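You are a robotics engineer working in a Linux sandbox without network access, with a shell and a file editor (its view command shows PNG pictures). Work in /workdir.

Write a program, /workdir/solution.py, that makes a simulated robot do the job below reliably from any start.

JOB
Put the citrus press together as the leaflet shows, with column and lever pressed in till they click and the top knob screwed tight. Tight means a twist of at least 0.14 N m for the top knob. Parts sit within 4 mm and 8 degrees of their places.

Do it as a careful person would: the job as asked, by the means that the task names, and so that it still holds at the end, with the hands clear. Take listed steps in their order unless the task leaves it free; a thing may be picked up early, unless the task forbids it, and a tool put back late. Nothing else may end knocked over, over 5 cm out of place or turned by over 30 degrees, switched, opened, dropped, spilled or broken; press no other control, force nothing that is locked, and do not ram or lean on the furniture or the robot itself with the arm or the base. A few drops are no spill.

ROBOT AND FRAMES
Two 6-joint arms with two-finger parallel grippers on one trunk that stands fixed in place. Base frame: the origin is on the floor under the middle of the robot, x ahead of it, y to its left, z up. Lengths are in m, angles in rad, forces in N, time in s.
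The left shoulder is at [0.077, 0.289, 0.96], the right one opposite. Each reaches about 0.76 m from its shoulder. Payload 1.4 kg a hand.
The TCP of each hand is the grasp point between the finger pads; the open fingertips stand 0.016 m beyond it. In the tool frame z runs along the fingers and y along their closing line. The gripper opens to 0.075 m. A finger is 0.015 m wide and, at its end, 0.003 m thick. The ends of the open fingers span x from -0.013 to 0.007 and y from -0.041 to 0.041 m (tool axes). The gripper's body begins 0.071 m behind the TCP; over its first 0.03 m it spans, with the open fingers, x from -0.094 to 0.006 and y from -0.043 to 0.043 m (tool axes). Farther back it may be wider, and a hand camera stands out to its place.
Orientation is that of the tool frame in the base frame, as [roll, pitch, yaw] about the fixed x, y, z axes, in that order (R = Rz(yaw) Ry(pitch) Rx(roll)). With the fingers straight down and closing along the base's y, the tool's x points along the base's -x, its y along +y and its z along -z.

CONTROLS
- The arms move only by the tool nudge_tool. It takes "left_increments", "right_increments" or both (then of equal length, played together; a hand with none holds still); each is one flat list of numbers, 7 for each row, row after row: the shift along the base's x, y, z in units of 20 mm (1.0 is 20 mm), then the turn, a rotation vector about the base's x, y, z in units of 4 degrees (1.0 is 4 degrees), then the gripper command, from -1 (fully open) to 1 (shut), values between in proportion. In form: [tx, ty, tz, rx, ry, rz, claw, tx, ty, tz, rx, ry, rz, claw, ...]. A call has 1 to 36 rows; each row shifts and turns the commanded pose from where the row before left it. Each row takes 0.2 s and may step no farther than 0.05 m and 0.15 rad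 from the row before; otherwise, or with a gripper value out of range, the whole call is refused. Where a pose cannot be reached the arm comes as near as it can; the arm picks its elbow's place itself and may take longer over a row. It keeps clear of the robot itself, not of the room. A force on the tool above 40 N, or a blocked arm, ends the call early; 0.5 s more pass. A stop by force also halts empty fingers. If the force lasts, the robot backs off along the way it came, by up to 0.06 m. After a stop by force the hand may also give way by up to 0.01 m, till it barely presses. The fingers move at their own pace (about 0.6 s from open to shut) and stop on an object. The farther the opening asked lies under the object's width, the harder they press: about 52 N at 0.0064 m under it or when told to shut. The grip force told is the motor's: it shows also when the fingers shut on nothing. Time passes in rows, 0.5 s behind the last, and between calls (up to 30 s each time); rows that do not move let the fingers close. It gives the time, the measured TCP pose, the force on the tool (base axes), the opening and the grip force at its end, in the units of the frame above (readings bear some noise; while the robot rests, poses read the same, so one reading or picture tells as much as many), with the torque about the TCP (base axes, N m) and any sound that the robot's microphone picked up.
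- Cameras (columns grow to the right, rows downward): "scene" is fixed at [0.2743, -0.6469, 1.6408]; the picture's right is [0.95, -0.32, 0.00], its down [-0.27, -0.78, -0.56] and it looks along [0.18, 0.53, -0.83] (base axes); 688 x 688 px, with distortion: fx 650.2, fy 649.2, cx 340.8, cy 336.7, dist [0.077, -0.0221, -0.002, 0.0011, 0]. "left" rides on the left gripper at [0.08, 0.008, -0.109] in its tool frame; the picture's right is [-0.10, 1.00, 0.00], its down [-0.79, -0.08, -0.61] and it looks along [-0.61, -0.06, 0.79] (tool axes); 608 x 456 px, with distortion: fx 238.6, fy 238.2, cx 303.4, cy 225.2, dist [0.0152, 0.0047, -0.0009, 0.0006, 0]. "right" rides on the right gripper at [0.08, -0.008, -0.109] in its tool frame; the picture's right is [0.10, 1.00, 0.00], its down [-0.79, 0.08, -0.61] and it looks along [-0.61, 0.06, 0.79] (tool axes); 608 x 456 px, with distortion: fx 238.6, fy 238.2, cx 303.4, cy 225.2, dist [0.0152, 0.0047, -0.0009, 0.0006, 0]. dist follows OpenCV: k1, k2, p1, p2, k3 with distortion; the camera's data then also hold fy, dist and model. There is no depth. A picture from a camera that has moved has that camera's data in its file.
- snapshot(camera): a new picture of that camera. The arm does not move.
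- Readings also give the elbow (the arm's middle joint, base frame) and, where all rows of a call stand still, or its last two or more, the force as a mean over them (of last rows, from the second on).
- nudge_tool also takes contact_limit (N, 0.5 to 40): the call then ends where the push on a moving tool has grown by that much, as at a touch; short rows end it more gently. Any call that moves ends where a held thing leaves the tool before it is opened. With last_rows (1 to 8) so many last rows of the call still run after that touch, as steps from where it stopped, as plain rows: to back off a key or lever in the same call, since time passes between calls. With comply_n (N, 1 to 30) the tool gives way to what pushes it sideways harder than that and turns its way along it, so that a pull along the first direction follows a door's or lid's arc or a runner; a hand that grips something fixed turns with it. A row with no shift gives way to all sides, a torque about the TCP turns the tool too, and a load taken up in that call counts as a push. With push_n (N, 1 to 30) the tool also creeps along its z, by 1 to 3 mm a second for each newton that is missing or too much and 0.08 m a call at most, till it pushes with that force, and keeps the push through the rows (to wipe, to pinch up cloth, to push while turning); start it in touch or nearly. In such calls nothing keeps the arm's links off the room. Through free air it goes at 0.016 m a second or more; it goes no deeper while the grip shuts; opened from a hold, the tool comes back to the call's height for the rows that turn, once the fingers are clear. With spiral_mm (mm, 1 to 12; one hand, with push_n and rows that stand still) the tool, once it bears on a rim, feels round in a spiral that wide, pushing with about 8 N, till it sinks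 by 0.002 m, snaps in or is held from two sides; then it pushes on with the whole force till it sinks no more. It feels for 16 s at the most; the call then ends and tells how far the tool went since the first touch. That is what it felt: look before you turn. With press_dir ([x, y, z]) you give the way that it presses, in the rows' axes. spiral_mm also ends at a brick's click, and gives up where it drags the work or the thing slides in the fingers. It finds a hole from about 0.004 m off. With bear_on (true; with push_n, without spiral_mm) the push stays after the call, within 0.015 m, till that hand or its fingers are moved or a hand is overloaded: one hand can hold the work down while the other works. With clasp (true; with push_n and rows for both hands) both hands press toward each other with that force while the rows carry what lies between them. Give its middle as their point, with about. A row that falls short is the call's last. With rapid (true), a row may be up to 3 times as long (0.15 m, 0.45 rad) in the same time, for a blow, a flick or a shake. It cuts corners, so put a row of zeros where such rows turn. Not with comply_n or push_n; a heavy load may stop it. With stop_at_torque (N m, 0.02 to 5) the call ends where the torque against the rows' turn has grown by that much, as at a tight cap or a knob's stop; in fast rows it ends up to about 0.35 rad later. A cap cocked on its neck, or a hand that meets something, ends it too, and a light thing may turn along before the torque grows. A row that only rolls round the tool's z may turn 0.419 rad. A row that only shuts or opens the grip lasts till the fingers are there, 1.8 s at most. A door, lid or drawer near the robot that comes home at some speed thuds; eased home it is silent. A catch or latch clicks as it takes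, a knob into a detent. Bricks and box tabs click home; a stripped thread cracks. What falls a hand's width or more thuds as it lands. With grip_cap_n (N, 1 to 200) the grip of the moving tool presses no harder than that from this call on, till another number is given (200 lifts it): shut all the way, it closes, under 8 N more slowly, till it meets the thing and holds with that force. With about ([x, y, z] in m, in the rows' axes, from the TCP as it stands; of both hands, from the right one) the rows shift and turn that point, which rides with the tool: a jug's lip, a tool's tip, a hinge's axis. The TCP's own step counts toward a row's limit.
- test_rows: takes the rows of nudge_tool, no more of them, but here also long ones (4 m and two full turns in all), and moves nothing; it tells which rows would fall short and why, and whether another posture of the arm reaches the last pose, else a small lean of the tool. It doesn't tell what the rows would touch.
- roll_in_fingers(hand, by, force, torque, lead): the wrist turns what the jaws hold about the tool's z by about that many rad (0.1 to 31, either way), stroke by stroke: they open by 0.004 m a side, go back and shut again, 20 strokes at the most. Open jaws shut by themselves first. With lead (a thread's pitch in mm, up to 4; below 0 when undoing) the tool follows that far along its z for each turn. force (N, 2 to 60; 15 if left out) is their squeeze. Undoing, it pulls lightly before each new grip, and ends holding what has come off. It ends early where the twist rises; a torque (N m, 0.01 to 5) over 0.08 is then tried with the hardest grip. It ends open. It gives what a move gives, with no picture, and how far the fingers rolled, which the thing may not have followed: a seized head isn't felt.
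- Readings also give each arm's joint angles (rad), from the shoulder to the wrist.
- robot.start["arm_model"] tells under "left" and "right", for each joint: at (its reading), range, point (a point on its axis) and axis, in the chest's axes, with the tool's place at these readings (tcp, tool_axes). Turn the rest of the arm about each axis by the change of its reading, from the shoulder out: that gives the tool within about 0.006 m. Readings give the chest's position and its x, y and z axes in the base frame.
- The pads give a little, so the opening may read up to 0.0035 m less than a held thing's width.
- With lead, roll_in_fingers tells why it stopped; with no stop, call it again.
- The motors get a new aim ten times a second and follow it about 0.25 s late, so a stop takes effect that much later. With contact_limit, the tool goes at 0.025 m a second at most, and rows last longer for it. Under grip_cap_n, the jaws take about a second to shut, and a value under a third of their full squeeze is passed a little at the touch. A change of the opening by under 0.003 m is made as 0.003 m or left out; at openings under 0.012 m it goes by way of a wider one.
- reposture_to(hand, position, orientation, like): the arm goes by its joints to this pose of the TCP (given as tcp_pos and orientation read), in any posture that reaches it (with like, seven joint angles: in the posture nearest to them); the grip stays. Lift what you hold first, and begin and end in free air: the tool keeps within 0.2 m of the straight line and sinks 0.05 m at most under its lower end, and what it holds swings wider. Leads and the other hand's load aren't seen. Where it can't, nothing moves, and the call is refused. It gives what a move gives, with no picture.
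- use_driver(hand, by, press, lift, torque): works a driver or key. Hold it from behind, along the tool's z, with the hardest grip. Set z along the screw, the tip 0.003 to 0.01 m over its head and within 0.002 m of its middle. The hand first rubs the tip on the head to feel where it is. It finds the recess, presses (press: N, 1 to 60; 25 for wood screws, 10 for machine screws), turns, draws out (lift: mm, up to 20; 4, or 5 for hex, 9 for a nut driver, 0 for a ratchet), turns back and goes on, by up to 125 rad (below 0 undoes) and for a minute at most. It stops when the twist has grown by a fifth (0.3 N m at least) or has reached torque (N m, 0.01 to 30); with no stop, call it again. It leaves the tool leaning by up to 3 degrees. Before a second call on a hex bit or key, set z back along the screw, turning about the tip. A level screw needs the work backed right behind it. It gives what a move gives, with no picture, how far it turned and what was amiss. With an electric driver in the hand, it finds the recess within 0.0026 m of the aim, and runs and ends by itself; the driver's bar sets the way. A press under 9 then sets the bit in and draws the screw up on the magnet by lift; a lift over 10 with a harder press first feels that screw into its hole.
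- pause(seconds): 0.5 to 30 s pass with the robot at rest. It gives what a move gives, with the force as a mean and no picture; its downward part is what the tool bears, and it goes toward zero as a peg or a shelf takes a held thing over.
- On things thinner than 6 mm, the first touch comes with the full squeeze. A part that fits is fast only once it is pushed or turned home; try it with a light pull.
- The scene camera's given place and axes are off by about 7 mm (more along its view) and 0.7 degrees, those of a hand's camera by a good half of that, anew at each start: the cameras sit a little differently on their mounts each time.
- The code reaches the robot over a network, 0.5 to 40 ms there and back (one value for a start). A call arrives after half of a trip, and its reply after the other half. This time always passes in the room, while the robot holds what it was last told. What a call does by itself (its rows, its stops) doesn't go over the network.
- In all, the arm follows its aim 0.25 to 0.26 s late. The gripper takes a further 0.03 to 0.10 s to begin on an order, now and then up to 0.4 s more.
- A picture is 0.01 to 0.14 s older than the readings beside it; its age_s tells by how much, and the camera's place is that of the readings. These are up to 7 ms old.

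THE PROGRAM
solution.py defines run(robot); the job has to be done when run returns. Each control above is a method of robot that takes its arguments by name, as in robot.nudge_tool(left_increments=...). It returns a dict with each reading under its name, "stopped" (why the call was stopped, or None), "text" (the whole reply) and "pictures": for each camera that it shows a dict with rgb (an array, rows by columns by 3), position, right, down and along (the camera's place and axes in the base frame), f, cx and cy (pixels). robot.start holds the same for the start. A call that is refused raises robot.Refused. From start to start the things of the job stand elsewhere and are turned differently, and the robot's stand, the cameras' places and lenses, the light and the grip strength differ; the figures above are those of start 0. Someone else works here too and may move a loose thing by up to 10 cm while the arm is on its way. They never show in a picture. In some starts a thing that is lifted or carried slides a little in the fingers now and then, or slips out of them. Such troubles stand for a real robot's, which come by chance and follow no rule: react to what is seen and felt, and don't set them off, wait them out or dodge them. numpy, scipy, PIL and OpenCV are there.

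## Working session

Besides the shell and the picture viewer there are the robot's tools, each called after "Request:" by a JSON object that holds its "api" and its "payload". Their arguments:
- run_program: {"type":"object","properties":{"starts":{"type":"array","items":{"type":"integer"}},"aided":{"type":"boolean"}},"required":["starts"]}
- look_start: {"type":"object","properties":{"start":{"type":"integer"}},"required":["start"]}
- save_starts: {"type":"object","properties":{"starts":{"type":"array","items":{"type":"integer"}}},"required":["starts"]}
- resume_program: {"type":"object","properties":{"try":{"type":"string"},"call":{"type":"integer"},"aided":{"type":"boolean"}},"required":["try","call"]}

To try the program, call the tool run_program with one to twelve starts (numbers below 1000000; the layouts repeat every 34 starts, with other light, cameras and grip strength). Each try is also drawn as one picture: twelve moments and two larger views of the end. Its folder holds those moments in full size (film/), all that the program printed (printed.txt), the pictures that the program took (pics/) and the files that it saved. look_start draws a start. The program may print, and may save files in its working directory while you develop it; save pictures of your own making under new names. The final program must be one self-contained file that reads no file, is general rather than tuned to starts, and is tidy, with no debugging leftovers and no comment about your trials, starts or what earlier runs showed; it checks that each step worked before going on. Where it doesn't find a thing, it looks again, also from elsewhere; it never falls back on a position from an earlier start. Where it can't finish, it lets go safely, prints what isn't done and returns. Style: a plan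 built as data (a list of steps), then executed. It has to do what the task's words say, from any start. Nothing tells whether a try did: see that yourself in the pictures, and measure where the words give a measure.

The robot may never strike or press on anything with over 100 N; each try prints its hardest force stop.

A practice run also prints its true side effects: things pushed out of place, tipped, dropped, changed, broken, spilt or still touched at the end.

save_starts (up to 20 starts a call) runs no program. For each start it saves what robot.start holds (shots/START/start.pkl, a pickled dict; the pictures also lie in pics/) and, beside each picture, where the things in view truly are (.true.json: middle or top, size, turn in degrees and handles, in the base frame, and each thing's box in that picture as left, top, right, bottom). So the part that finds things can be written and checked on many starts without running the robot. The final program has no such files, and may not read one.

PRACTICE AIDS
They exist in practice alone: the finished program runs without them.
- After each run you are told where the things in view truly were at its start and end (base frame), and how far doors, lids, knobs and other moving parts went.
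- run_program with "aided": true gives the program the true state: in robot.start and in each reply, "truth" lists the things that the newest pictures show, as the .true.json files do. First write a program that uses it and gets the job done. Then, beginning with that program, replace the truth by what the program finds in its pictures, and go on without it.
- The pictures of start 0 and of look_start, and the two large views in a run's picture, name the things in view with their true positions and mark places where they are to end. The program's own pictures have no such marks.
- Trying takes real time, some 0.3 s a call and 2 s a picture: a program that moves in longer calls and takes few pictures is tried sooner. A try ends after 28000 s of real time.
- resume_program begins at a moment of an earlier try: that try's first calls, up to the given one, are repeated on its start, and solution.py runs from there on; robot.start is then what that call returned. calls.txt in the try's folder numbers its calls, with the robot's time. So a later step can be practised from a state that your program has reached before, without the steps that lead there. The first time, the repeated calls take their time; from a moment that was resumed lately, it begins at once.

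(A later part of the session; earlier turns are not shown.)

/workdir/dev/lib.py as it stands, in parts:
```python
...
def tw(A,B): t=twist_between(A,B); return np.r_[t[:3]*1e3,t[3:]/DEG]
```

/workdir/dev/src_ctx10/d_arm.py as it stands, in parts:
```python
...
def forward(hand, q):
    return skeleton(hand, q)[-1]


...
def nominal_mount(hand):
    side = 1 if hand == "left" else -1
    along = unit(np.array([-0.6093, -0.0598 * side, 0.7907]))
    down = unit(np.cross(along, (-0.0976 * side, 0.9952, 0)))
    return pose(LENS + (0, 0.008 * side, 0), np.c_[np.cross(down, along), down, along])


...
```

```bash
cd /workdir; cat src/f_belief.py src/g_room.py; cat dev/lib.py; cat dev/hook.py
```

```text
# ---------------------------------------------------------------- what the robot believes

class ArmModel:
    """Where the tool truly is for given joint readings: joint offsets, sag, and offsets of shoulder and tool."""

    OFFSET, SAG, FOOT, TOOL, WANDER = (slice(6 * k, 6 * k + 6) for k in range(5))
    EXPECTED = np.r_[np.zeros(6), 0, 0.001, 0.0006, 0.007, 0.007, 0, np.zeros(18)]
    DOUBT = np.r_[np.array([1, 1.2, 1.2, 3, 2.5, 3]) * DEG, 1e-6, 0.001, 0.001, 0.003, 0.004, 1e-6,
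                  np.array([7, 7, 7]) * MM, np.array([0.5, 0.5, 0.5]) * DEG,
                  np.array([1, 1, 1]) * MM, np.array([0.25, 0.25, 0.25]) * DEG,
                  np.array([0.6, 0.6, 0.6]) * MM, np.array([0.16, 0.16, 0.16]) * DEG]

    def __init__(self, hand):
        self.hand, self.errors, self.q = hand, self.EXPECTED.copy(), None
        self.mass = self.load = 0.0
        self.wobble = 0.5

    def ends(self):
        foot = shift(*SHOULDER[self.hand])
        return nudged(foot, self.errors[self.FOOT]) @ inv(foot), nudged(np.eye(4), self.errors[self.TOOL] + self.errors[self.WANDER])

    def bent(self, q):
        return self.errors[self.OFFSET] + self.errors[self.SAG] * holding_torques(self.hand, q, self.load)

    def tool(self, q):
        foot, tip = self.ends()
        return foot @ forward(self.hand, q + self.bent(q)) @ tip

    def joints(self, tool):
        foot, tip = self.ends()
        q = backward(self.hand, inv(foot) @ tool @ inv(tip))
        return q - self.bent(q - self.errors[self.OFFSET])

    def slopes(self):
        """How the tool's twist depends on the errors, in the present posture."""
        tool, joints = self.tool(self.q), jacobian(self.hand, self.q + self.bent(self.q))
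        axes = np.kron(np.eye(2), tool[:3, :3])
        return np.hstack([joints, joints * holding_torques(self.hand, self.q, self.load),
                          lever_arm(tool[:3, 3] - SHOULDER[self.hand]), axes, axes])


def resting_doubt(name, place, turn):
    """The doubt of a thing that lies on the table; the lever rocks on its thick end."""
    return spread_of((place, place, 1.0), (2, 2, turn)) if name == "lever" else spread_of((place, place, 0.15), (0.1, 0.1, turn))


class Belief:
    """One Kalman filter over the arms' errors and the poses of cameras and parts, each relative to what carries it."""

    def __init__(self):
        self.arms = {hand: ArmModel(hand) for hand in HANDS}
        self.index = {hand: slice(30 * k, 30 * k + 30) for k, hand in enumerate(HANDS)}
        names = ["left camera", "right camera", "scene camera", *PARTS]
        self.index.update({name: slice(60 + 6 * k, 66 + 6 * k) for k, name in enumerate(names)})
        self.doubt = np.diag(np.r_[ArmModel.DOUBT, ArmModel.DOUBT, np.ones(6 * len(names))] ** 2)
        self.local, self.carrier = {}, {}

    def put(self, name, local, doubt, carrier=None):
        at = self.index[name]
        self.doubt[at], self.doubt[:, at] = 0, 0
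        self.doubt[at, at] = doubt
        self.local[name], self.carrier[name] = local, carrier

    def forget(self, name):
        self.local.pop(name, None)
        self.carrier.pop(name, None)

    def loosen(self, name, doubt):
        """Admit that the thing may have shifted; the doubt is given in the base's axes."""
        axes = np.kron(np.eye(2), self.pose(self.carrier[name])[:3, :3])
        self.doubt[self.index[name], self.index[name]] += axes.T @ doubt @ axes

    def unsettle(self, hand, doubt):
        """Admit that the tool may be farther off its readings in this posture than it is on the whole."""
        at = np.arange(len(self.doubt))[self.index[hand]][ArmModel.WANDER]
        self.doubt[np.ix_(at, at)] += doubt

    def parts(self, carrier="any"):
        return [name for name in self.local if name in PARTS and carrier in ("any", self.carrier[name])]

    def pose(self, name):
        if name is None:
            return np.eye(4)
        if name in HANDS:
            return self.arms[name].tool(self.arms[name].q)
        return self.pose(self.carrier[name]) @ self.local[name]

    def on_table(self, name):
        return self.carrier[name] is None and carry(self.pose(name), PARTS[name].hull)[:, 2].min() < TABLE_TOP + 0.008

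    def slopes(self, name, point):
        """How the twist of the thing about the point depends on the filter's state."""
        out = np.zeros((6, len(self.doubt)))
        while name is not None:
            own = (self.arms[name].slopes() if name in HANDS else
                   np.kron(np.eye(2), self.pose(self.carrier[name])[:3, :3]))
            out[:, self.index[name]] = lever_arm(point - self.pose(name)[:3, 3]) @ own
            name = self.carrier.get(name)
        return out

    def between(self, name, other, point=None):
        """Slopes and doubt of the thing's twist as seen from the other."""
        point = self.pose(name)[:3, 3] if point is None else point
        slopes = self.slopes(name, point) - self.slopes(other, point)
        return slopes, slopes @ self.doubt @ slopes.T + spread_of(0.01, 0.002)

    def hand_over(self, name, carrier):
        """From now on the thing rides on the carrier (None: the table)."""
        slopes, _ = self.between(name, carrier)
        change = np.eye(len(self.doubt))
        change[self.index[name]] = np.kron(np.eye(2), self.pose(carrier)[:3, :3].T) @ slopes
        self.doubt = change @ self.doubt @ change.T
        self.local[name], self.carrier[name] = inv(self.pose(carrier)) @ self.pose(name), carrier

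    def moved(self, hand, q):
        arm = self.arms[hand]
        kept = 1.0 if arm.q is None else np.exp(-np.linalg.norm(q - arm.q) / 1.2)
        at = np.arange(len(self.doubt))[self.index[hand]][arm.WANDER]
        self.doubt[at] *= kept
        self.doubt[:, at] *= kept
        self.doubt[at, at] += (1 - kept ** 2) * arm.DOUBT[arm.WANDER] ** 2
        arm.errors[arm.WANDER] *= kept
        arm.q = q

    def learn(self, slopes, doubt, twist, left):
        """Take in that a twist of the given doubt has turned out as told, with so much doubt left."""
        gain = self.doubt @ slopes.T @ np.linalg.inv(doubt)
        self.doubt = self.doubt - gain @ (doubt - left) @ gain.T
        self.doubt = (self.doubt + self.doubt.T) / 2
        step = gain @ twist
        for hand, arm in self.arms.items():
            arm.errors += step[self.index[hand]]
        for name in self.local:
            self.local[name] = nudged(self.local[name], step[self.index[name]])

    def pin(self, name, other, T, noise):
        """Take in that the thing stands at T, in the base frame, to within the noise."""
        slopes, doubt = self.between(name, other)
        gain = doubt @ np.linalg.inv(doubt + noise)
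        self.learn(slopes, doubt, gain @ twist_between(self.pose(name), T), doubt - gain @ doubt)

    def in_fingers(self, name, shifts, turns):
        """A doubt of a held part that is given about the TCP and in the tool's axes."""
        tool = self.pose(self.carrier[name])
        change = lever_arm(self.pose(name)[:3, 3] - tool[:3, 3]) @ np.kron(np.eye(2), tool[:3, :3])
        return change @ spread_of(shifts, turns) @ change.T

    def slid(self, name, way):
        """The doubt of a held part that may have slid so many mm between the pads."""
        wobble = self.arms[self.carrier[name]].wobble * np.sqrt(way / 6)
        return self.in_fingers(name, (way, 0.1, way), (wobble, way / 0.6, wobble))

    def sight(self, view, name, need=0.33):
        """Fit one part in a picture and, if it is there, learn from it. It may have slid in the fingers or on the table."""
        part, camera, held = PARTS[name], view.camera + " camera", self.carrier[name] in HANDS
        view.pose = self.pose(camera)
        covers = [(PARTS[other].mesh, self.pose(other)) for other in self.parts() if other != name]
        slopes, doubt = self.between(name, camera)
        fit = Fit(view, part.mesh, self.pose(name), doubt, covers)
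        own, poor = self.carrier[name] == view.camera, fit.support < 0.7 * part.crisp
        if fit.seen > 40 and (own or (poor and (held or self.on_table(name)))):
            slack = self.slid(name, 6) if held else resting_doubt(name, 9, 7)
            slid = Fit(view, part.mesh, self.pose(name), doubt + slack, covers)
            gain = -0.03 if fit.surprise > 4 else 0.07 if own else 0.1 if held else 0.18
            if slid.seen > 40 and slid.support > max(0.72 * part.crisp, fit.support + gain):
                self.loosen(name, slack)
                fit, (slopes, doubt) = slid, self.between(name, camera)
        fit.good = fit.support > need and fit.surprise < 5.5
        if fit.good:
            self.learn(slopes, doubt, fit.twist, fit.left)
        return fit


# ---------------------------------------------------------------- free space

SLAB = np.array([(-0.13, -0.45, 0.838), (0.154, 0.45, 0.896)])
MAST = np.array([(-0.09, -0.04, 0.89), (0.0, 0.04, 1.9)])
WORK_SPACE = np.array([(-0.4, -0.9, TABLE_TOP), (0.95, 0.9, 2.0)])
TALLEST_PART, NEAR_HALF = 0.06, 0.55
NEXT_TABLE = np.array([(0.1, 0.5, 0.0), (1.5, 1.5, 1.02)])
TRUNK = Mesh(*(capped([oblong(*(box[1] - box[0])[:2] / 2 / MM + 6, 0, z / MM, *box.mean(0)[:2] / MM, facets=1)
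                       for z in np.linspace(*box[:, 2], 5)]) for box in (SLAB, MAST)))


def box_distance(box, points):
    return np.linalg.norm(np.maximum(np.maximum(box[0] - points, points - box[1]), 0), axis=-1)


def arm_balls(belief, hand, opening, loaded=True):
    """Coarse balls over a whole arm, and what it holds."""
    arm = belief.arms[hand]
    centres, radii = link_balls(hand, arm.q + arm.bent(arm.q))
    wide = opening / 2
    own = [(-0.003, s * wide, 0.002, 0.017) for s in (-1, 1)] + [(-0.018, s * (wide + 0.004), -0.028, 0.028) for s in (-1, 1)]
    own += [(x, y, -0.072, 0.037) for x in (-0.02, -0.068) for y in (-0.028, 0.028)]
    own += [(0.089, 0, -0.121, 0.022), (0.055, 0, -0.124, 0.014), (0.025, 0, -0.124, 0.014)]
    centres, radii = [centres, carry(belief.pose(hand), np.array(own)[:, :3])], [radii, np.array(own)[:, 3]]
    for name in belief.parts(hand) if loaded else ():
        points = PARTS[name].hull[::6]
        centres.append(carry(belief.pose(name), points))
        radii.append(np.full(len(points), 0.012))
    return np.vstack(centres), np.concatenate(radii)


class Room:
    """Everything that one arm has to keep clear of."""

    def __init__(self, belief, hand, ignore=(), other_arm=None, coming=()):
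        self.arm, self.other_arm = belief.arms[hand], other_arm
        self.things = [(PARTS[name], belief.pose(name)) for name in belief.parts()
                       if name not in ignore and belief.carrier[name] not in HANDS] + list(coming)
        self.load = [carry(belief.local[name], PARTS[name].hull) for name in belief.parts(hand) if name not in ignore]
        self.space = WORK_SPACE.copy()
        if len(belief.parts()) < len(PARTS):
            self.space[0, 2] += TALLEST_PART
        if "leaflet" not in belief.local:
            self.space[1, 0] = NEAR_HALF

    def to_things(self, points, radii=0.0, horizon=0.05):
        radii = np.broadcast_to(radii, points.shape[:-1])
        out = np.full(radii.shape, horizon)
        for part, T in self.things:
            centre = carry(T, part.mesh.centre)
            near = abs(points[..., 1] - centre[1]) < part.mesh.radius + horizon + radii
            near[near] = abs(points[near] - centre).max(-1) < part.mesh.radius + horizon + radii[near]
            distance = part.solid.distance(carry(inv(T), points[near]))
            out[near] = np.minimum(out[near], np.where(distance < 0, -0.002, distance) - radii[near])
        return out.min(-1)

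    def to_walls(self, points, radii):
        inside = np.minimum(points - self.space[0], self.space[1] - points).min(-1)
        return (np.minimum(inside, box_distance(NEXT_TABLE, points)) - radii).min(-1)

    def to_robot(self, points, radii):
        out = (np.minimum(box_distance(SLAB, points), box_distance(MAST, points)) - radii).min(-1)
        return out if self.other_arm is None else np.minimum(out, self.to_balls(points, radii, *self.other_arm) - 0.02)

    @staticmethod
    def to_balls(points, radii, centres, sizes):
        squares = ((points ** 2).sum(-1)[..., None] + (centres ** 2).sum(-1)[..., None, :]
                   - 2 * points @ np.swapaxes(centres, -1, -2))
        return ((np.sqrt(np.maximum(squares, 0)) - sizes).min(-1) - radii).min(-1)

    def clearance(self, q, opening, fine=False):
        """The least distance of the arm, and its load, from anything, for joint angles of any batch shape."""
        hand, tool = self.arm.hand, self.arm.tool(q)
        links, sizes = link_balls(hand, q + self.arm.bent(q))
        rough, slack = gripper_balls(round(opening, 3), False)
        points, radii = gripper_balls(round(opening, 3), fine)
        points = np.vstack([points, *self.load])
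        radii = np.r_[radii, np.zeros(len(points) - len(radii)), sizes[3:] + 0.006]
        points = np.concatenate([placed(tool, points), links[..., 3:, :]], -2)
        outline = np.concatenate([placed(tool, np.vstack([rough, *(load[::3] for load in self.load)])), links[..., 3:, :]], -2)
        widths = np.r_[slack, np.zeros(outline.shape[-2] - len(slack) - len(sizes[3:])), sizes[3:]]
        as_read = placed(forward(hand, q), rough[:-23])
        foot = np.broadcast_to(SHOULDER[hand] - 0.035 * UP, links[..., :1, :].shape)
        return np.min([self.to_things(points, radii), self.to_walls(points, radii), self.to_robot(outline, widths),
                       box_distance(SLAB, as_read).min(-1) - 0.004,
                       self.to_balls(placed(tool, rough), slack, np.concatenate([foot, links[..., :6, :]], -2), 0.047)], 0)

    def route(self, start, goal, opening, chance, margin=0.022):
        """Joint postures from start to goal whose straight joins are free; None if there is no way."""
        ends = np.array([start, goal])
        at_ends = np.minimum(self.clearance(ends, opening), margin) - 0.004
        tips = self.arm.tool(ends)[:, :3, 3]
        weights = np.array([0.5, 0.5, 0.35, 0.25, 0.22, 0.12])

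        def free(a, b):
            q = np.linspace(a, b, 2 + int(abs(b - a) @ weights / 0.015))
            tip = self.arm.tool(q)[:, :3, 3]
            wanted = np.minimum(margin, (at_ends + 0.25 * np.linalg.norm(tip[:, None] - tips, axis=2)).min(1))
            return bool((self.clearance(q, opening) > wanted).all())

        def shortened(path):
            short = [0]
            while short[-1] < len(path) - 1:
                short.append(next(k for k in range(len(path) - 1, short[-1], -1)
                                  if k == short[-1] + 1 or free(path[short[-1]], path[k])))
            return [path[k] for k in short]

        if free(start, goal):
            return [start, goal]
        trees = [[[start]], [[goal]]]
        for attempt in range(700):
            grown, other = trees[attempt % 2], trees[1 - attempt % 2]
            width = min(0.15 + attempt / 250, 1.0)
            lifted = start + chance.uniform() * (goal - start) - np.array([0, 0.8, 0.3, 0, 0, 0]) * width * chance.uniform()
            aim = np.clip(lifted + width * chance.normal(size=6), JOINT_LOW + 0.06, JOINT_HIGH - 0.06)
            stem = min(grown, key=lambda path: abs(aim - path[-1]) @ weights)
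            aim = stem[-1] + (aim - stem[-1]) * min(1, chance.choice((0.06, 0.15, 0.4)) / (abs(aim - stem[-1]) @ weights))
            if free(stem[-1], aim):
                grown.append(stem + [aim])
                for twig in sorted(other, key=lambda path: abs(aim - path[-1]) @ weights + 0.03 * len(path))[:2]:
                    if free(aim, twig[-1]):
                        path = grown[-1] + twig[::-1]
                        return shortened(path[::-1] if attempt % 2 else path)
        return None
import sys,glob,pickle
sys.path.insert(0,'/workdir/dev')
for f in sorted(glob.glob('/workdir/src/*.py')): exec(compile(open(f).read(),f,'exec'))
_vi=View.__init__
def _v(s,c,p): _vi(s,c,p); s.rgb=np.asarray(p['rgb'],np.uint8)
View.__init__=_v
def log(*a): print(*a)
np.set_printoptions(precision=2,suppress=True,linewidth=170)
def draw(view,items,sc=2,crop=None):
    im=cv2.resize(view.rgb[...,::-1].astype(np.uint8),None,fx=sc,fy=sc,interpolation=cv2.INTER_CUBIC)
    for u,col in items:
        for p in u: cv2.circle(im,tuple(np.round(((p+0.5)*sc-0.5)*4).astype(int)),2,col,-1,cv2.LINE_AA,2)
    if crop is not None:
        x0,y0,x1,y1=[int(c*sc) for c in crop]; im=np.pad(im,((900,900),(900,900),(0,0)))[y0+900:y1+900,x0+900:x1+900]
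    return np.ascontiguousarray(im)
def sheet(ims,cols,name='/workdir/v/a.png'):
    H=max(i.shape[0] for i in ims); W=max(i.shape[1] for i in ims)
    ims=[np.pad(i,((0,H-i.shape[0]),(0,W-i.shape[1]),(0,0))) for i in ims]
    while len(ims)%cols: ims.append(ims[0]*0)
    cv2.imwrite(name,np.vstack([np.hstack(ims[i:i+cols]) for i in range(0,len(ims),cols)]))
def label(im,s): cv2.putText(im,str(s),(3,14),0,0.5,(0,255,0),1); return im
import json,time,hashlib,os
import cadm
NAME={k:(v if v!='ring' else 'ring arm') for k,v in cadm.NAME.items()}
def layout(s):
    T={}
    for f in glob.glob(f'/workdir/shots/{s}/pics/*.true.json'):
        for t in json.load(open(f))['things']:
            if t['name'] in NAME: T[NAME[t['name']]]=cadm.truepose(t)
    T.setdefault('leaflet',pickle.load(open('/workdir/dev/leaf.pkl','rb'))[s])
    return T
def cached():
    key=open('/workdir/dev/gkey').read().strip(); f=f'/workdir/dev/gr_{key}.pkl'
    if not os.path.exists(f): pickle.dump({n:p.grasps for n,p in PARTS.items() if p.pinches},open(f,'wb'))
    for n,g in pickle.load(open(f,'rb')).items(): PARTS[n].__dict__['grasps']=g
def azt(T): 
    z=T[:3,2]; x=-T[:3,0]; y=T[:3,1]; out=np.cross(y,UP); return round(np.arctan2(out[1],out[0])/DEG),round(np.arctan2(z@unit(out),-z[2])/DEG)

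def state(f):
    cam,rgb,focal,middle,lens,told,b,op,truth=pickle.load(open(f,'rb'))
    v=View(cam,dict(rgb=rgb,f=focal[0],fy=focal[1],cx=middle[0],cy=middle[1],dist=lens,position=told[:3,3],right=told[:3,0],down=told[:3,1],along=told[:3,2]))
    B=Belief(); arms=b.pop('arms'); B.__dict__.update(b)
    for h in HANDS: B.arms[h].__dict__.update(arms[h])
    r=Rig.__new__(Rig); r.belief=B; r.reply={h+'_opening':op[h] for h in HANDS}; r.mask(v); return r,v,truth
def tw(A,B): t=twist_between(A,B); return np.r_[t[:3]*1e3,t[3:]/DEG]


# ======================= DEV HOOKS
import pickle, os, time, hashlib
np.set_printoptions(precision=1,suppress=True,linewidth=200)
_NAME={'press base':'base','ring arm':'ring arm','press head':'head','square spacer':'spacer','rubber buffer':'buffer','juice cup':'cup','juice funnel':'funnel','strainer cone':'strainer','top knob':'knob','return spring':'spring','square column':'column','press lever':'lever','press leaflet':'leaflet'}
_CEN={'base':(0,-55,22.5),'ring arm':(0,-51,13.5),'head':(7,-47.5,22.5),'column':(0,0,108),'lever':(0,0,71),'leaflet':(0,0,132.5)}
def _truepose(t):
    n=_NAME[t['name']]; c=np.array(_CEN.get(n,(0,0,t['size'][2]*500)))*MM; R=rot_z(t['yaw']*DEG)
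    if n=='column': R=R@rot_y(-np.pi/2)
    if n=='lever': R=R@rot_x(-np.pi/2)
    ctr=np.array(t['centre'])
    if n not in('column','lever') and abs(t['foot_top_z'][0]-0.74)<0.0006: ctr[2]=0.74+c[2]
    return shift(*ctr)@R@shift(*-c)
_LOG=open('log.txt','w'); _T0=time.time(); _RIG=[]; _TRUTH={}; _N=[0]
def log(*a): print('%6.1f'%(_RIG[0].reply['t'] if _RIG else 0),*a,file=_LOG,flush=True)
def tw(A,B): t=twist_between(A,B); return np.r_[t[:3]*1e3,t[3:]/DEG]
try:
    for _n,_g in pickle.load(open(_GRASPS,'rb')).items(): PARTS[_n].__dict__['grasps']=_g
except Exception as e: print('no grasp cache',e)
class _Robot:
    def __init__(s,r): s.r=r; s.start=r.start; s.Refused=r.Refused; s.keep(r.start)
    def keep(s,r):
        for t in r.get('truth') or []:
            if t['name'] in _NAME: _TRUTH[_NAME[t['name']]]=t
    def __getattr__(s,k):
        def f(**a):
            r=getattr(s.r,k)(**a); s.keep(r); _N[0]+=1
            odd={k:v for k,v in r.items() if v and not any(x in k for x in('tcp_pos','orientation','wrist_force','moment','opening','grasp_force','joint','elbow','chest','mean force','pictures','truth')) and k not in('t','text','stops so far') and not k.startswith('stopped in')}
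            if odd and k!='snapshot': log('  REPLY',_N[0],odd)
            return r
        return f
_vi=View.__init__
def _v(s,c,p): _vi(s,c,p); s.rgb=np.asarray(p['rgb'],np.uint8)
View.__init__=_v
import resource
_init=Rig.__init__
def _i(s,robot): _init(s,_Robot(robot)); _RIG[:]=[s]
Rig.__init__=_i
_study=Rig.study; os.makedirs('o',exist_ok=True)
def _s(s,view,first=(),**k):
    if k: return _study(s,view,first,**k)
    import copy
    pickle.dump((view.camera,view.rgb.astype(np.uint8),view.focal,view.middle,view.lens,view.told,s.belief.__dict__|{'arms':{h:a.__dict__ for h,a in s.belief.arms.items()}},{h:s.opening(h) for h in HANDS},dict(_TRUTH)),open(f'o/{_N[0]:04d}_{view.camera}.pkl','wb'))
    F=_study(s,view,first); view.pose=s.belief.pose(view.camera+' camera')
    im=cv2.resize(view.rgb[...,::-1].astype(np.uint8),None,fx=2,fy=2,interpolation=cv2.INTER_CUBIC)
    for n,f in F.items():
        if len(f.trace) and n in s.belief.local:
            for p in view.project(carry(s.belief.pose(n),f.trace.points)): cv2.circle(im,tuple(np.round(((p+0.5)*2-0.5)*4).astype(int)),2,(0,255,0) if f.good else (0,0,255),-1,cv2.LINE_AA,2)
    cv2.imwrite(f'o/{_N[0]:04d}_{view.camera}.jpg',im[:560] if view.camera!='scene' else im,[1,88])
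    log(' look',_N[0],view.camera,' '.join(f"{n[:3]}{'' if f.good else '!'}:{f.support:.2f}/{f.surprise:.1f}" for n,f in F.items() if f.seen))
    return F
Rig.study=_s
def truth(*names):
    r=_RIG[0]; r.robot.snapshot(camera='scene')
    for n in names: t=_TRUTH[n]; log('  TRUTH',n,t['centre'],t['yaw'],t['tilt'],t['foot_top_z'],{k:v for k,v in t.items() if k not in('name','centre','yaw','tilt','foot_top_z','size')})

def checkpoint(tag,**more):
    r=_RIG[0]; r.note(r.robot.pause(seconds=0.5))
    d={k:v for k,v in r.__dict__.items() if k not in('robot','reply','belief')}
    b=r.belief.__dict__|{'arms':{h:a.__dict__ for h,a in r.belief.arms.items()}}
    pickle.dump((d,b,_N[0],dict(_TRUTH),more),open(f'cp_{_N[0]}.pkl','wb')); log('CHECKPOINT',tag,_N[0])
def restore(robot,path):
    d,b,_N[0],t,more=pickle.load(open(path,'rb')); _TRUTH.update(t)
    r=Rig.__new__(Rig); r.__dict__.update(d); r.robot=_Robot(robot); r.belief=B=Belief(); arms=b.pop('arms'); B.__dict__.update(b)
    for h in HANDS: B.arms[h].__dict__.update(arms[h])
    r.__dict__.setdefault('adrift',{h:False for h in HANDS}); r.__dict__.setdefault('clicks',0); r.note(robot.start); r.__dict__.setdefault('wanted',{h:r.joints(h) for h in HANDS}); _RIG[:]=[r]; return r,more
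def wrench(rig,h):
    r=rig.reply; return np.r_[r[h+'_wrist_force'],r[h+'_moment']]
def _tr(s,step,level):
    h=s.hands.held.hand if s.hands.held else None; o=s.off_seat(step)
    log('  z',round(level*1e3),'off',np.r_[o[:3]*1e3,o[3:]/DEG],'F',wrench(s.rig,h)[:3] if h else '','push %.0f'%(9.81*(s.belief.arms[h].mass-s.belief.arms[h].load)) if h else '')
    if _TRUTH and abs(level-step.entry+0.001)<1e-6:
        s.rig.robot.snapshot(camera='scene'); t=_TRUTH[step.part]; B=_truepose(_TRUTH['base']); c=carry(s.belief.pose(step.part),np.array(_CEN.get(step.part,(0,0,0)))*MM)
        bel=carry(inv(s.belief.pose('base')),c); tru=carry(inv(B),np.array(t['centre'])); log('  TRUE-BEL',B[:3,:3]@(tru-bel)*1e3,'yaw',t['yaw']-_TRUTH['base']['yaw'],'tilt',t['tilt'])
Fitter.trace=_tr
def _wrap(cls,name,fmt):
    f=getattr(cls,name)
    def g(s,*a,**k):
        t=time.process_time(); n=_N[0]; r=f(s,*a,**k); m=fmt(s,r,*a)
        if m is not None: log(name,m,'cpu %.1f calls %d'%(time.process_time()-t,_N[0]-n))
        return r
    setattr(cls,name,g)
def _azt(T):
    out=np.cross(T[:3,1],UP); return round(np.arctan2(out[1],out[0])/DEG),round(np.arctan2(T[:3,2]@unit(out),-T[2,2])/DEG)
_wrap(Ways,'best',lambda s,r,*a:r and f'{s.part.name} {r.hand} skew {r.skew/DEG:.0f} cost {r.cost:.1f} final {r.final} w {r.width*1e3:.0f} at {r.grasp[:3,3]*1e3} pick {_azt(s.lies@r.variant@r.grasp)} place {_azt(r.goal@r.grasp)} {r.goal[:2,3]*1e3}')
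_wrap(Hands,'take',lambda s,r,name,leg,*a:f'{name} opening {s.rig.opening(leg.hand)*1e3:.1f} inhand {tw(leg.grasp,inv(s.belief.local[name]@leg.variant))} F {wrench(s.rig,leg.hand)[:3]} dz {tw(s.rig.reading(leg.hand),s.rig.aim[leg.hand])[2]:.1f}')
_wrap(Rig,'settle',lambda s,r,h,goal,*a:f'{r} {tw(goal,s.tool(h))} bias {s.bias[h]*1e3}')
_wrap(Hands,"watch",lambda s,r,h,target,*w:f'{r} {(s.belief.pose(h+" camera")[:3,3]-target)*1e3}')
_MOV=open('moves.txt','w'); _play=Rig.play
def _p(s,hand,aims,**o):
    n=_N[0]; r=_play(s,hand,aims,**o); q=backward(hand,aims[-1])
    with np.printoptions(precision=3): a=str(s.joints(hand))
    print(n+1,_N[0],hand[0],len(aims),a,'dq',(q-s.joints(hand))*1e3,'F',wrench(s,hand),'op %.1f'%(s.opening(hand)*1e3),(r or '')[:60],file=_MOV,flush=True); return r
Rig.play=_p
_wrap(Finder,'admit',lambda s,r,name,T:f'{name} {carry(T,PARTS[name].mesh.centre)*1e3} up {T[2,:3]}')
_wrap(Finder,'find_among',lambda s,r,name,*a:f'{name} {r}')
_wrap(Finder,'search',lambda s,r,*a:'done' if a or not hasattr(s,'_once') and not setattr(s,'_once',1) else None)
_wrap(Ways,'by_table',lambda s,r,*a:r and f'{s.part.name} {r.hand} cost {r.cost:.1f}')
_co=Fitter.carry_out
def _c(s,action,step):
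    n=_N[0]; fit=action is Fitter.fit
    if fit: log('=====',step.part)
    _co(s,action,step)
    if fit: log('DONE',step.part,'off',s.off_seat(step)*[1e3,1e3,1e3,57,57,57])
    if _N[0]>n: checkpoint(action.__name__+' '+step.part,area=s.area,done=PLAN.index((action,step))+1,eyes=s.finder.eyes,clicks_before=s.clicks_before)
Fitter.carry_out=_c
def run(robot):
    done=0
    if robot.start['t']>1:
        f=open('/workdir/dev/cp').read().split(); rig,more=restore(robot,f'/workdir/runs/{f[0]}/cp_{f[1]}.pkl'); fitter=Fitter(rig)
        fitter.area,done,fitter.finder.eyes,fitter.clicks_before=more['area'],more['done'],more['eyes'],more['clicks_before']
        fitter.finder.met=set(PARTS)
        if len(f)>2:
            import glob
            b=pickle.load(open(glob.glob(f'/workdir/runs/{f[0]}/o/{int(f[2]):04d}_*.pkl')[0],'rb'))[6]; arms=b.pop('arms'); B=rig.belief; B.__dict__.update(b)
            for h in HANDS: B.arms[h].__dict__.update(arms[h])
            rig.note(robot.start); _N[0]=int(f[2])
            for h in HANDS: rig.asked[h]=rig.opening(h); rig.anchor(h)
    else: fitter=Fitter(Rig(robot))
    left=PLAN[done:]
    stop=open('/workdir/dev/stop').read().strip() if os.path.exists('/workdir/dev/stop') else ''
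    if stop: left=left[:[i for i,(a,st) in enumerate(left) if a is Fitter.fit and st.part==stop][0]+1]
    try:
        while left: fitter.carry_out(*left[0]); left.pop(0)
    except Snag as snag: print(f"Stopped: {snag}. Not mounted: {', '.join(step.part for a,step in left)}."); log('STOPPED',snag)
    except Exception:
        import traceback; log(traceback.format_exc()); raise
    fitter.stand_back(); log('END cpu',round(time.process_time()),'wall',round(time.time()-_T0),'calls',_N[0],'MB',resource.getrusage(0).ru_maxrss//1024)
_ws=widest_sweep
def widest_sweep(*a):
    t=time.process_time(); r=_ws(*a); log('sweep',r and (r.hand,_azt(r.grasp),r.grasp[:3,3]*1e3,round(r.first/DEG),round(r.last/DEG)),'cpu %.1f'%(time.process_time()-t)); return r
```

```bash
cd /workdir; cat dev/lg dev/sm dev/ov; cat dev/t40.py; ls runs/048_start1007 | head -30; cat runs/048_start1007/printed.txt | head -40
```

```text
#!/bin/bash
# lg run [from-pattern] [n]: log without the long look lines
sed -n "/${2:-.}/,\$p" /workdir/runs/$1*/log.txt | sed -E 's/  +/ /g; s/cpu [0-9.]+ //' | awk '/ look /{print substr($0,1,'${W:-0}'); next} {print substr($0,1,170)}' | grep -v '^$' | head -${3:-90}
#!/bin/bash
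# sm RUNNUMBER : snags of each start
for d in /workdir/runs/$1_start*; do echo "== $(basename $d) $(grep -E 'END' $d/log.txt | tr -s ' ')"; grep -E "SNAG|DROPPED|STOPPED|Traceback|doubted|REPLY.*(stopped|thud|crack)" $d/log.txt | tr -s ' ' | cut -c1-130; done
#!/usr/bin/env python
# ov RUN look... -> v/a.png (overlays)
import sys,glob,cv2,numpy as np
ims=[cv2.imread(glob.glob(f'/workdir/runs/{sys.argv[1]}/o/{int(n):04d}_*.jpg')[0]) for n in sys.argv[2:]]
ims=[cv2.resize(i if i.shape[0]<700 else i[250:1100],(780,360) if i.shape[0]<700 else (583,360),interpolation=cv2.INTER_AREA) for i in ims]
ims=[np.pad(i,((0,0),(0,780-i.shape[1]),(0,0))) for i in ims]
if len(ims)%2: ims.append(ims[0]*0)
cv2.imwrite('/workdir/v/a.png',np.vstack([np.hstack(ims[i:i+2]) for i in range(0,len(ims),2)]))
from lib import *
cached()
for run,name in (('046_start49','lever'),('046_start512','spacer')):
    r,v,t=state(sorted(glob.glob(f'/workdir/runs/{run}/o/*.pkl'))[-1]); belief=r.belief
    area=pickle.load(open(glob.glob(f'/workdir/runs/{run}/cp_*.pkl')[0],'rb'))[4]['area']
    print({n:np.round(belief.pose(n)[:2,3]*1e3).tolist() for n in belief.parts(None)})
    lies, others = belief.pose(name), Room(belief, "left", [name])
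    points, middle, options = carry(lies, PARTS[name].hull), carry(lies, PARTS[name].balance), []
    turn, tilt, roll, back, high = np.array(list(itertools.product(
        np.arange(-60, 61, 10) * DEG, np.arange(0, 71, 5) * DEG, np.arange(-90, 91, 30) * DEG,
        (-0.005,0,0.003, 0.008, 0.014, 0.022), (0.3, 0.55, 0.8)))).T
    for way in turning(2, np.arange(12) * np.pi / 6)[:, 0]:
        free=[others.to_things(points + way * run) for run in (0, SHOVE / 2, SHOVE)]
        inward = np.diff([cv2.pointPolygonTest(area, tuple((middle + way * run)[:2]), True) for run in (0, SHOVE)])[0]
        if inward<0: continue
        hand=nearer_first(middle)[0]
        section = points[abs(np.cross(way, points - middle)[:, 2]) < 0.009]
        tips = middle + way * (((section - middle) @ way).min() - back)[:, None]
        tips[:, 2] = TABLE_TOP + high * min(section[:, 2].max() - TABLE_TOP, 0.03)
        tools = np.tile(np.eye(4), (len(tips), 1, 1))
        tools[:, :3, :3] = aimed(np.arctan2(*(middle - SHOULDER[hand])[1::-1]) + turn, tilt) @ turning(2, roll)
        tools[:, :3, 3] = tips - 0.016 * tools[:, :3, 2]
        q=belief.arms[hand].joints(tools); able=np.flatnonzero(leeway(q)>0.06)
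        c=Room(belief,hand).clearance(q[able],SHUT,True) if len(able) else np.zeros(1)-1
        k=able[c.argmax()] if len(able) else 0
        print(name,way[:2],np.array(free)*1e3,'in %.0f'%(inward*1e3),len(able),'min tilt',len(able) and tilt[able].min()/DEG,'best clear %.1f'%(c.max()*1e3),np.round([turn[k]/DEG,tilt[k]/DEG,roll[k]/DEG,back[k]*1e3,high[k]],2))
calls.txt
cp_105.pkl
cp_158.pkl
cp_37.pkl
cp_39.pkl
cp_61.pkl
cp_82.pkl
film
film.png
log.txt
moves.txt
o
pics
printed.txt
solution.py
cup: out of reach
cup: the fingers do not get round the cup
cup: the cup is not where it was
cup: out of reach
cup: the cup is not where it was
cup: no way to get at the cup
cup: no way to get at the cup
cup: no way to get at the cup
Stopped: the cup gives too much trouble. Not mounted: cup, spacer, ring arm, funnel, strainer, spring, head, buffer, knob, lever.
```

```bash
cd /workdir; W=100 dev/lg 048_start1007 "===== cup" 110
```

```text
 289.3 ===== cup
 289.3 look 159 scene lea:0.75/1.3 bas:0.72/0.3 hea:0.44/1.7 cup:0.54/1.3 str:0.68/2.2 fun:0.70/1.4 
 289.3 best cup right skew 0 cost 2.2 final True w 56 at [-0. 10. 52.] pick (-34, 65) place (-1, 65) [ 505.3 -258.6] calls 0
 302.0 look 163 right lea:0.74/3.1 cup:0.74/1.3
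 305.3 settle True [-0.9 0.1 0.2 -0.2 -0. -0.3] bias [ 2.8 -4.8 -4.9 -1.8 -6.8 -0.2] calls 3
 305.3 look 168 right lea:0.79/0.9 cup:0.53/4.3
 305.3 SNAG out of reach
 319.6 admit cup [ 735.7 -536.1 766. ] up [0. 0. 1.] calls 0
 319.6 search done calls 0
 319.6 look 178 scene lea:0.81/1.9 hea:0.51/0.5 bas:0.80/0.3 str:0.85/0.5 fun:0.74/0.4 cup:0.61/0.5 
 319.6 best cup right skew 0 cost 2.3 final True w 56 at [ 0. -10. 52.] pick (-33, 65) place (-1, 65) [ 505.3 -258.7] calls 0
 329.7 look 181 right lea:0.79/1.2 cup:0.73/2.0
 331.8 settle True [-1.2 0.3 -3.3 0.3 0.6 -0.1] bias [ -0.3 10.6 -11.8 8.4 1.9 1.4] calls 1
 331.8 look 184 right lea:0.79/0.6 cup:0.56/3.0
 335.3 settle False [ -7. 2.1 -19.9 0.8 2.8 0.1] bias [ 0.9 30.7 -40. 35.8 -0.3 -0.1] calls 3
 335.3 SNAG the fingers do not get round the cup
 348.7 admit cup [ 738.5 -536.6 766. ] up [0. 0. 1.] calls 0
 348.7 search done calls 0
 348.7 look 198 scene lea:0.72/2.2 hea:0.58/0.3 bas:0.74/0.2 str:0.86/0.2 fun:0.76/0.3 cup:0.62/0.6 
 348.7 SHOVE right
 368.8 look 201 right cup:0.59/3.0
 370.5 settle True [-1.4 -0.1 0.4 -0. 0.2 -0.1] bias [0. 0. 0. 0. 0. 0.] calls 0
 390.2 admit cup [ 755.5 -498.5 766. ] up [0. 0. 1.] calls 0
 390.2 search done calls 0
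 390.2 best cup right skew 0 cost 2.9 final True w 56 at [ 0. -10. 52.] pick (-18, 65) place (-1, 65) [ 505.4 -258.8] calls 0
 405.8 look 216 right lea:0.52/4.0 cup:0.64/5.0
 407.9 settle True [-1.7 -0.2 -1.9 0.2 0.3 -0. ] bias [ -1.8 6.4 -13.2 8.2 0.6 -1. ] calls 1
 407.9 look 219 right lea:0.76/1.1 cup!:0.17/1.9
 407.9 SNAG the cup is not where it was
 422.1 admit cup [ 755.5 -498.6 766. ] up [0. 0. 1.] calls 0
 422.1 search done calls 0
 422.1 look 229 scene lea:0.76/0.8 bas:0.74/0.3 hea:0.58/0.2 str:0.87/0.1 fun:0.74/0.2 cup:0.63/0.8 
 422.1 best cup right skew 0 cost 3.0 final True w 56 at [-0. 10. 52.] pick (-17, 65) place (-1, 65) [ 505.4 -258.8] calls 0
 438.3 look 232 right lea!:0.60/5.6 cup!:0.13/1.2
 438.3 look 233 right lea:0.82/0.9 cup!:0.55/6.2
 440.5 settle True [-0.8 0.7 3.5 -0.2 -0.3 -0.1] bias [0. 0. 0. 0. 0. 0.] calls 0
 440.5 look 235 right lea:0.80/1.5 cup:0.59/2.1
 440.5 SNAG out of reach
 453.7 admit cup [ 755.4 -498.5 766. ] up [0. 0. 1.] calls 0
 453.7 search done calls 0
 453.7 look 244 scene lea:0.82/0.9 bas:0.73/0.2 hea:0.59/0.2 str:0.87/0.1 fun:0.76/0.2 cup:0.65/0.5 
 453.7 best cup right skew 0 cost 3.5 final True w 56 at [ 0. -10. 52.] pick (-16, 65) place (-1, 65) [ 505.4 -258.8] calls 0
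 470.8 look 247 right lea:0.53/1.8 cup!:0.03/0.8
 470.8 SNAG the cup is not where it was
 484.4 admit cup [ 755.3 -498.7 766. ] up [0. 0. 1.] calls 0
 484.4 search done calls 0
 484.4 look 256 scene lea:0.81/0.5 bas:0.71/0.2 str:0.87/0.1 fun:0.73/0.2 cup:0.64/0.3 rin:0.79/0.1 
 484.4 SHOVE right
 503.0 look 259 right lea:0.80/1.7 cup:0.57/1.6
 506.9 settle False [-2.5 -0.3 -4.5 -0.1 0.3 0.2] bias [-0.7 -1.4 7.7 -1.8 -0.4 -2.9] calls 3
 526.2 admit cup [ 749.7 -541.9 766. ] up [0. 0. 1.] calls 0
 526.2 search done calls 0
 526.2 SHOVE None
 526.2 SNAG no way to get at the cup
 558.9 admit cup [ 749.5 -542.1 766. ] up [0. 0. 1.] calls 0
 558.9 search done calls 0
 558.9 look 283 scene lea:0.80/0.4 hea:0.57/0.2 bas:0.74/0.1 str:0.88/0.1 fun:0.77/0.1 cup:0.63/0.4 
 558.9 SHOVE None
 558.9 SNAG no way to get at the cup
 582.5 admit cup [ 749.8 -541.8 766. ] up [0. 0. 1.] calls 0
 582.5 search done calls 0
 582.5 look 292 scene lea:0.81/0.3 hea:0.59/0.1 bas:0.73/0.1 str:0.88/0.1 fun:0.77/0.1 cup:0.64/0.4 
 582.5 SHOVE None
 582.5 SNAG no way to get at the cup
 582.5 STOPPED the cup gives too much trouble
 599.9 END wall 835 calls 293 MB 425
```

View /workdir/shots/21/pics/000_scene.png

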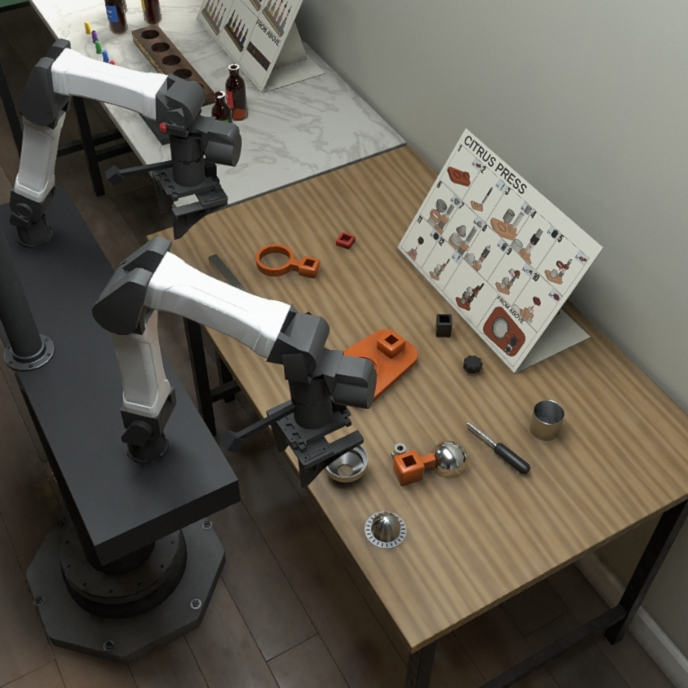

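```bash
cd /workdir; cat > dev/t41.py <<'E'
from lib import *
import sys
for run in sys.argv[1:]:
    out=[]
    for f in sorted(glob.glob(f'/workdir/runs/{run}/o/*.pkl')):
        if 'scene' in f: continue
        cam,rgb,focal,middle,lens,told,b,op,truth=pickle.load(open(f,'rb'))
        q=b['arms'][cam]['q']; mine=forward(cam,q)@nominal_mount(cam); d=tw(mine,told)
        out.append((f[-14:-4],d,q))
    D=np.array([o[1] for o in out]); print(run,len(out),'median',np.median(abs(D),0))
    for n,d,q in out:
        if np.linalg.norm(d[:3])>1.5 or np.linalg.norm(d[3:])>0.4: print('  ',n,d,q)
E
cd dev; python t41.py 048_start1001 048_start1007 046_start49 048_start1002 048_start1003
```

```text
048_start1001 138 median [0.37 0.34 0.24 0.03 0.03 0.04]
   /0181_left [-0.7   1.32  0.17  0.02 -0.    0.05] [-0.17  0.83  0.76  0.94 -1.13  0.94]
   /0217_left [-0.73  1.32  0.08 -0.06 -0.02  0.05] [-0.32  0.39  1.8   0.23 -0.83  0.71]
   /0251_left [-0.63  1.61  0.26 -0.03 -0.01  0.04] [-0.26  0.62  1.31  0.77 -0.98  1.08]
   /0260_left [-0.57  1.61  0.26 -0.02 -0.02 -0.01] [-0.26  0.62  1.31  0.77 -0.98  1.08]
   /0294_left [-0.6   1.41  0.21 -0.01 -0.01  0.04] [-0.28  0.59  1.    0.79 -0.8   0.66]
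   /0336_left [-0.81  1.36 -0.19 -0.1  -0.01  0.  ] [-0.17  0.85  0.73  0.97 -1.13  0.94]
   /0348_left [-0.92  1.43 -0.03  0.   -0.    0.07] [-0.17  0.85  0.72  0.97 -1.13  0.94]
   /0386_left [-0.75  1.37  0.33 -0.01 -0.03  0.02] [-0.17  0.84  0.74  0.96 -1.13  0.93]
   0748_right [-0.6   0.07 -5.13  0.    0.26 -0.08] [-0.24  1.4   0.52  0.58  0.55 -0.49]
   /0818_left [-0.67  1.47  0.34 -0.02  0.   -0.01] [-0.97  0.62  1.8   0.71 -0.    1.02]
   /0824_left [-0.72  1.34  0.02 -0.02  0.01 -0.09] [-0.54  0.66  1.41 -0.56 -0.48 -0.01]
   /0826_left [-1.1   1.21 -0.05 -0.    0.03  0.02] [-0.54  0.67  1.43 -0.6  -0.48 -0.  ]
048_start1007 45 median [0.28 0.22 0.2  0.02 0.1  0.03]
   /0157_left [-1.25  0.27 -1.18  0.09  0.06 -0.08] [-0.6   1.14  1.2  -0.74 -0.74  0.02]
   0233_right [-2.48  0.51 -3.63  0.16  0.52 -0.01] [-0.27  1.38  0.51  0.17 -0.02 -0.  ]
046_start49 128 median [0.51 0.21 0.2  0.03 0.04 0.04]
048_start1002 111 median [0.33 0.24 0.19 0.07 0.05 0.03]
   /0071_left [-1.58 -0.06  0.13 -0.06  0.06 -0.01] [-0.95  0.45  1.77  0.05  0.49 -0.43]
   /0110_left [-1.4   0.92 -0.04 -0.16  0.04  0.06] [-0.3   0.77  1.47  0.39 -1.02  1.04]
   /0135_left [-1.47  1.02 -0.04 -0.07  0.06  0.05] [ 0.22  1.26  0.61  1.45 -1.07  1.83]
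   /0159_left [-1.46  0.24  0.35 -0.06  0.13  0.02] [-1.07  0.43  2.18 -0.41  0.63 -0.47]
   /0209_left [-1.6   0.52  0.2  -0.09 -0.    0.08] [-1.13  0.9   1.32  0.08 -0.09  0.05]
   /0231_left [-1.56  0.43  0.07 -0.04  0.02  0.05] [-0.63  0.85  0.96  0.54 -0.23  0.16]
   /0276_left [-1.85 -0.01 -0.   -0.11 -0.03  0.01] [-0.45  0.53  2.06 -0.34 -0.11  0.07]
   /0280_left [-1.64  0.23  0.45 -0.06  0.05  0.02] [-0.92  0.43  1.37  0.52  0.42 -0.45]
   /0377_left [-1.6   0.01  0.07 -0.07  0.03  0.05] [-0.8   0.61  0.95  0.9  -0.03  0.01]
   /0509_left [-1.59  0.39 -0.1  -0.04  0.06  0.01] [-0.54 -0.3   2.2   0.2  -0.38  0.21]
   0525_right [-0.91 -0.24 -1.78 -0.18  0.18 -0.18] [ 0.61 -0.25  2.7  -0.86 -0.06  0.  ]
048_start1003 111 median [0.28 0.23 0.12 0.04 0.05 0.08]
```

```bash
cd /workdir; awk '$1>=742 && $1<=782' runs/048_start1001/moves.txt | tr -s ' ' | cut -c1-190; grep -nE "^ *(74[4-9]|77[4-8])\b" runs/048_start1001/calls.txt | cut -c1-260; W=110 dev/lg 048_start1001 "look 74[0-9]" 24; dev/ov 048_start1001 747 748 776 777
```

```text
743 743 r 7 [-0.07 0.448 1.803 0.129 -0.011 -0.014] dq [-0.3 -6.8 4.2 -3.5 0.4 -3.6] F [-0.7 0.1 -1.5 0. -0. -0.1] op 0.0 
745 745 r 1 [-0.07 0.447 1.802 0.137 -0.014 -0.016] dq [ -0.6 -5.9 4.8 -11.1 3.6 -1.6] F [ 0.3 0.4 -1.8 -0. 0. 0. ] op 74.4 
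746 746 r 13 [-0.24 1.398 0.516 0.58 0.552 -0.492] dq [ -3. -35.7 36.1 -44. 2.8 -1.3] F [ 9.8 -2.1 -1.8 0. 0.1 -0. ] op 74.4 
751 751 r 23 [-0.354 -0.457 1.934 1.402 -0.002 0.001] dq [ 1.2 1.8 -31.6 2.1 -2.7 2.7] F [-0.6 -0.4 -4.1 -0. -0. 0. ] op 74.4 
753 753 r 16 [-0.066 0.896 0.648 1.173 -0.016 -0.018] dq [ 0.2 15.4 -9. 3.6 -1.6 -1.4] F [ 8.5 -0.4 1.5 0.1 0. 0. ] op 74.4 
755 755 r 10 [ 0.214 0.918 0.761 1.11 -0.556 0.787] dq [ 2.7 12.9 -21.7 13.9 -4.7 8. ] F [-0.4 -0.9 -0.7 0. 0. 0. ] op 74.4 
758 758 r 1 [ 0.213 0.934 0.729 1.133 -0.558 0.797] dq [ 3.4 -3.4 10.2 -9.1 -2.5 -2.2] F [-6.9 -2.1 -1.8 -0. -0.1 -0. ] op 0.0 
759 759 r 25 [-0.009 1.283 0.816 0.276 -0.06 -1.546] dq [-3.1 4.9 6. -7.9 5.9 -6.5] F [-0.2 0.7 0.1 -0. 0. 0. ] op 0.0 
761 761 r 5 [-0.012 1.454 0.662 0.25 -0.059 -1.548] dq [ -2.3 -1. 28.1 -19.9 3. -5. ] F [ 8.4 -0.3 -1.9 0. 0.1 0. ] op 0.0 
762 762 r 1 [-0.013 1.443 0.698 0.229 -0.06 -1.547] dq [ -0.4 -7.7 21.6 -11.7 1.6 -6.8] F [ 3.7 0.2 -1.7 0. -0. 0. ] op 0.0 
763 763 r 1 [-0.01 1.439 0.712 0.22 -0.061 -1.553] dq [-0.9 -3.2 9.4 -2. 1.8 -1.9] F [-8.7 -1. 2.3 0. -0. -0. ] op 0.0 
764 764 r 15 [ 0.043 1.179 1.258 -0.098 -0.125 -1.516] dq [ 5.9 -0.7 15. 25.6 16.4 5.4] F [ 3.1 -0.9 -0.7 0. -0. 0. ] op 0.0 
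765 765 r 4 [ 0.047 1.062 1.299 0.028 -0.098 -1.515] dq [ 1.7 -8.5 2. 4.1 -0.2 3.4] F [ 3.4 -1.2 -0.5 0. -0. 0. ] op 0.0 
768 768 r 22 [-0.353 -0.447 1.895 1.399 0.002 -0.001] dq [ 0.9 -8.1 7. 5.5 2.7 4.3] F [ 0.8 0.1 0.6 -0. -0. 0. ] op 0.0 
770 770 r 15 [-0.063 0.524 1.453 0.586 -0.017 -0.017] dq [ -1.1 7.2 0.8 -17.7 -1. -3.1] F [-1.8 -1. -0.7 0. 0.1 0. ] op 0.0 
772 772 r 5 [ 0.042 0.562 1.402 0.619 -0.219 0.238] dq [ 4.3 4.6 -8.9 9.1 -7.5 6.4] F [ 1.6 -0.8 0.5 0. 0. 0. ] op 0.0 
774 774 r 1 [ 0.043 0.562 1.404 0.619 -0.222 0.241] dq [ 3.2 4.5 -10.3 9.7 -4.9 3.7] F [-0.2 -1.2 0.1 0. 0. 0. ] op 75.0 
775 775 r 12 [-0.158 1.345 0.553 0.653 0.52 -0.529] dq [ -4. -14.5 16.4 -11.6 6.9 -9.9] F [10.1 -2. 0.1 -0. 0.1 -0. ] op 75.0 
780 780 r 22 [-0.357 -0.449 1.929 1.405 0.001 -0.002] dq [ 4.9 -6.2 -27.3 -1.1 -5.6 5.3] F [-1.7 -0.6 -4.4 0. 0. -0. ] op 75.0 
782 783 l 37 [-0.924 1.113 0.84 0.15 0.316 -0.189] dq [ -1.5 16.2 -17.4 5.6 2. -6. ] F [-0.3 2. 0.5 0. 0. -0.1] op 47.9 
744:744 1415.4 s snapshot
745:745 1431.7 s nudge_tool
746:746 1434.8 s nudge_tool
747:747 1434.8 s snapshot
748:748 1435.3 s snapshot
749:749 1436.4 s reposture_to
774:774 1494.1 s nudge_tool
775:775 1497.1 s nudge_tool
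776:776 1497.1 s snapshot
777:777 1497.8 s snapshot
778:778 1499.2 s reposture_to
1434.8 look 747 right lea!:0.10/0.4 lev!:0.04/1.0
1434.8 look 748 right lea!:0.09/0.3 lev!:0.10/1.4
1434.8 SNAG the lever is not where it was
1448.7 admit lever [ 717.5 -339.5 750.9] up [1. 0. 0.] calls 0
1448.7 search done calls 0
1448.7 look 757 scene lea:0.88/0.7 bas:0.71/0.1 lev:0.67/0.3 cup:0.73/0.1
1448.7 SHOVE right
1465.3 look 760 right lea:0.74/5.1 lev:0.53/5.2
1468.5 settle True [ 0.1 1. 0.2 -0.2 -0.2 0.2] bias [ 0.9 -2.8 17.3 -7.8 -0.7 -2. ] calls 2
1485.0 admit lever [ 696.5 -323.9 750.9] up [1. 0. 0.] calls 0
1485.0 search done calls 0
1485.0 by_table lever right cost 8.6 calls 0
1485.0 best lever right skew -48 cost 8.6 final False w 22 at [ 0. -8. 87.5] pick (81, 50) place (68, 50) [341.3 133.5] calls 0
1497.1 look 776 right lea!:0.12/1.4 bas!:0.02/0.7 hea!:0.11/0.9 rin!:0.13/1.1 col!:0.24/0.1 lev!:0.15/1.2 spa!
1497.1 look 777 right lea!:0.12/2.7 bas!:0.27/0.4 hea!:0.31/1.2 rin!:0.27/1.4 col!:0.10/0.8 lev!:0.26/2.9 spa:
1497.1 SNAG the lever is not where it was
1527.7 admit lever [ 696. -324. 750.9] up [1. 0. 0.] calls 0
1527.7 search done calls 0
1527.7 look 790 scene lea:0.80/0.6 hea:0.54/0.1 rin:0.43/0.1 str:0.54/0.1 fun:0.56/0.1 spr:0.44/0.0 kno:0.62/0
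1527.7 by_table lever right cost 8.9 calls 0
1527.7 best lever right skew -48 cost 8.9 final False w 10 at [-0. 8. 62.] pick (80, 48) place (68, 50) [341.3 133.5] calls 0
1539.9 look 793 right lea:0.66/2.5 bas:0.56/3.0 hea!:0.31/1.0 lev:0.42/4.9 rin:0.34/1.7 spr:0.47/0.4 spa:0.37/
1542.6 settle True [-0.9 -1.3 -6.3 -0.2 0.7 -0.2] bias [ 0.5 18.6 -17.5 16.2 -2.4 0.5] calls 1
1542.6 look 796 right lea:0.88/1.6 bas:0.57/3.6 hea:0.37/0.8 lev:0.55/2.0 col!:0.05/0.7 rin:0.33/1.4 spr:0.55/
```

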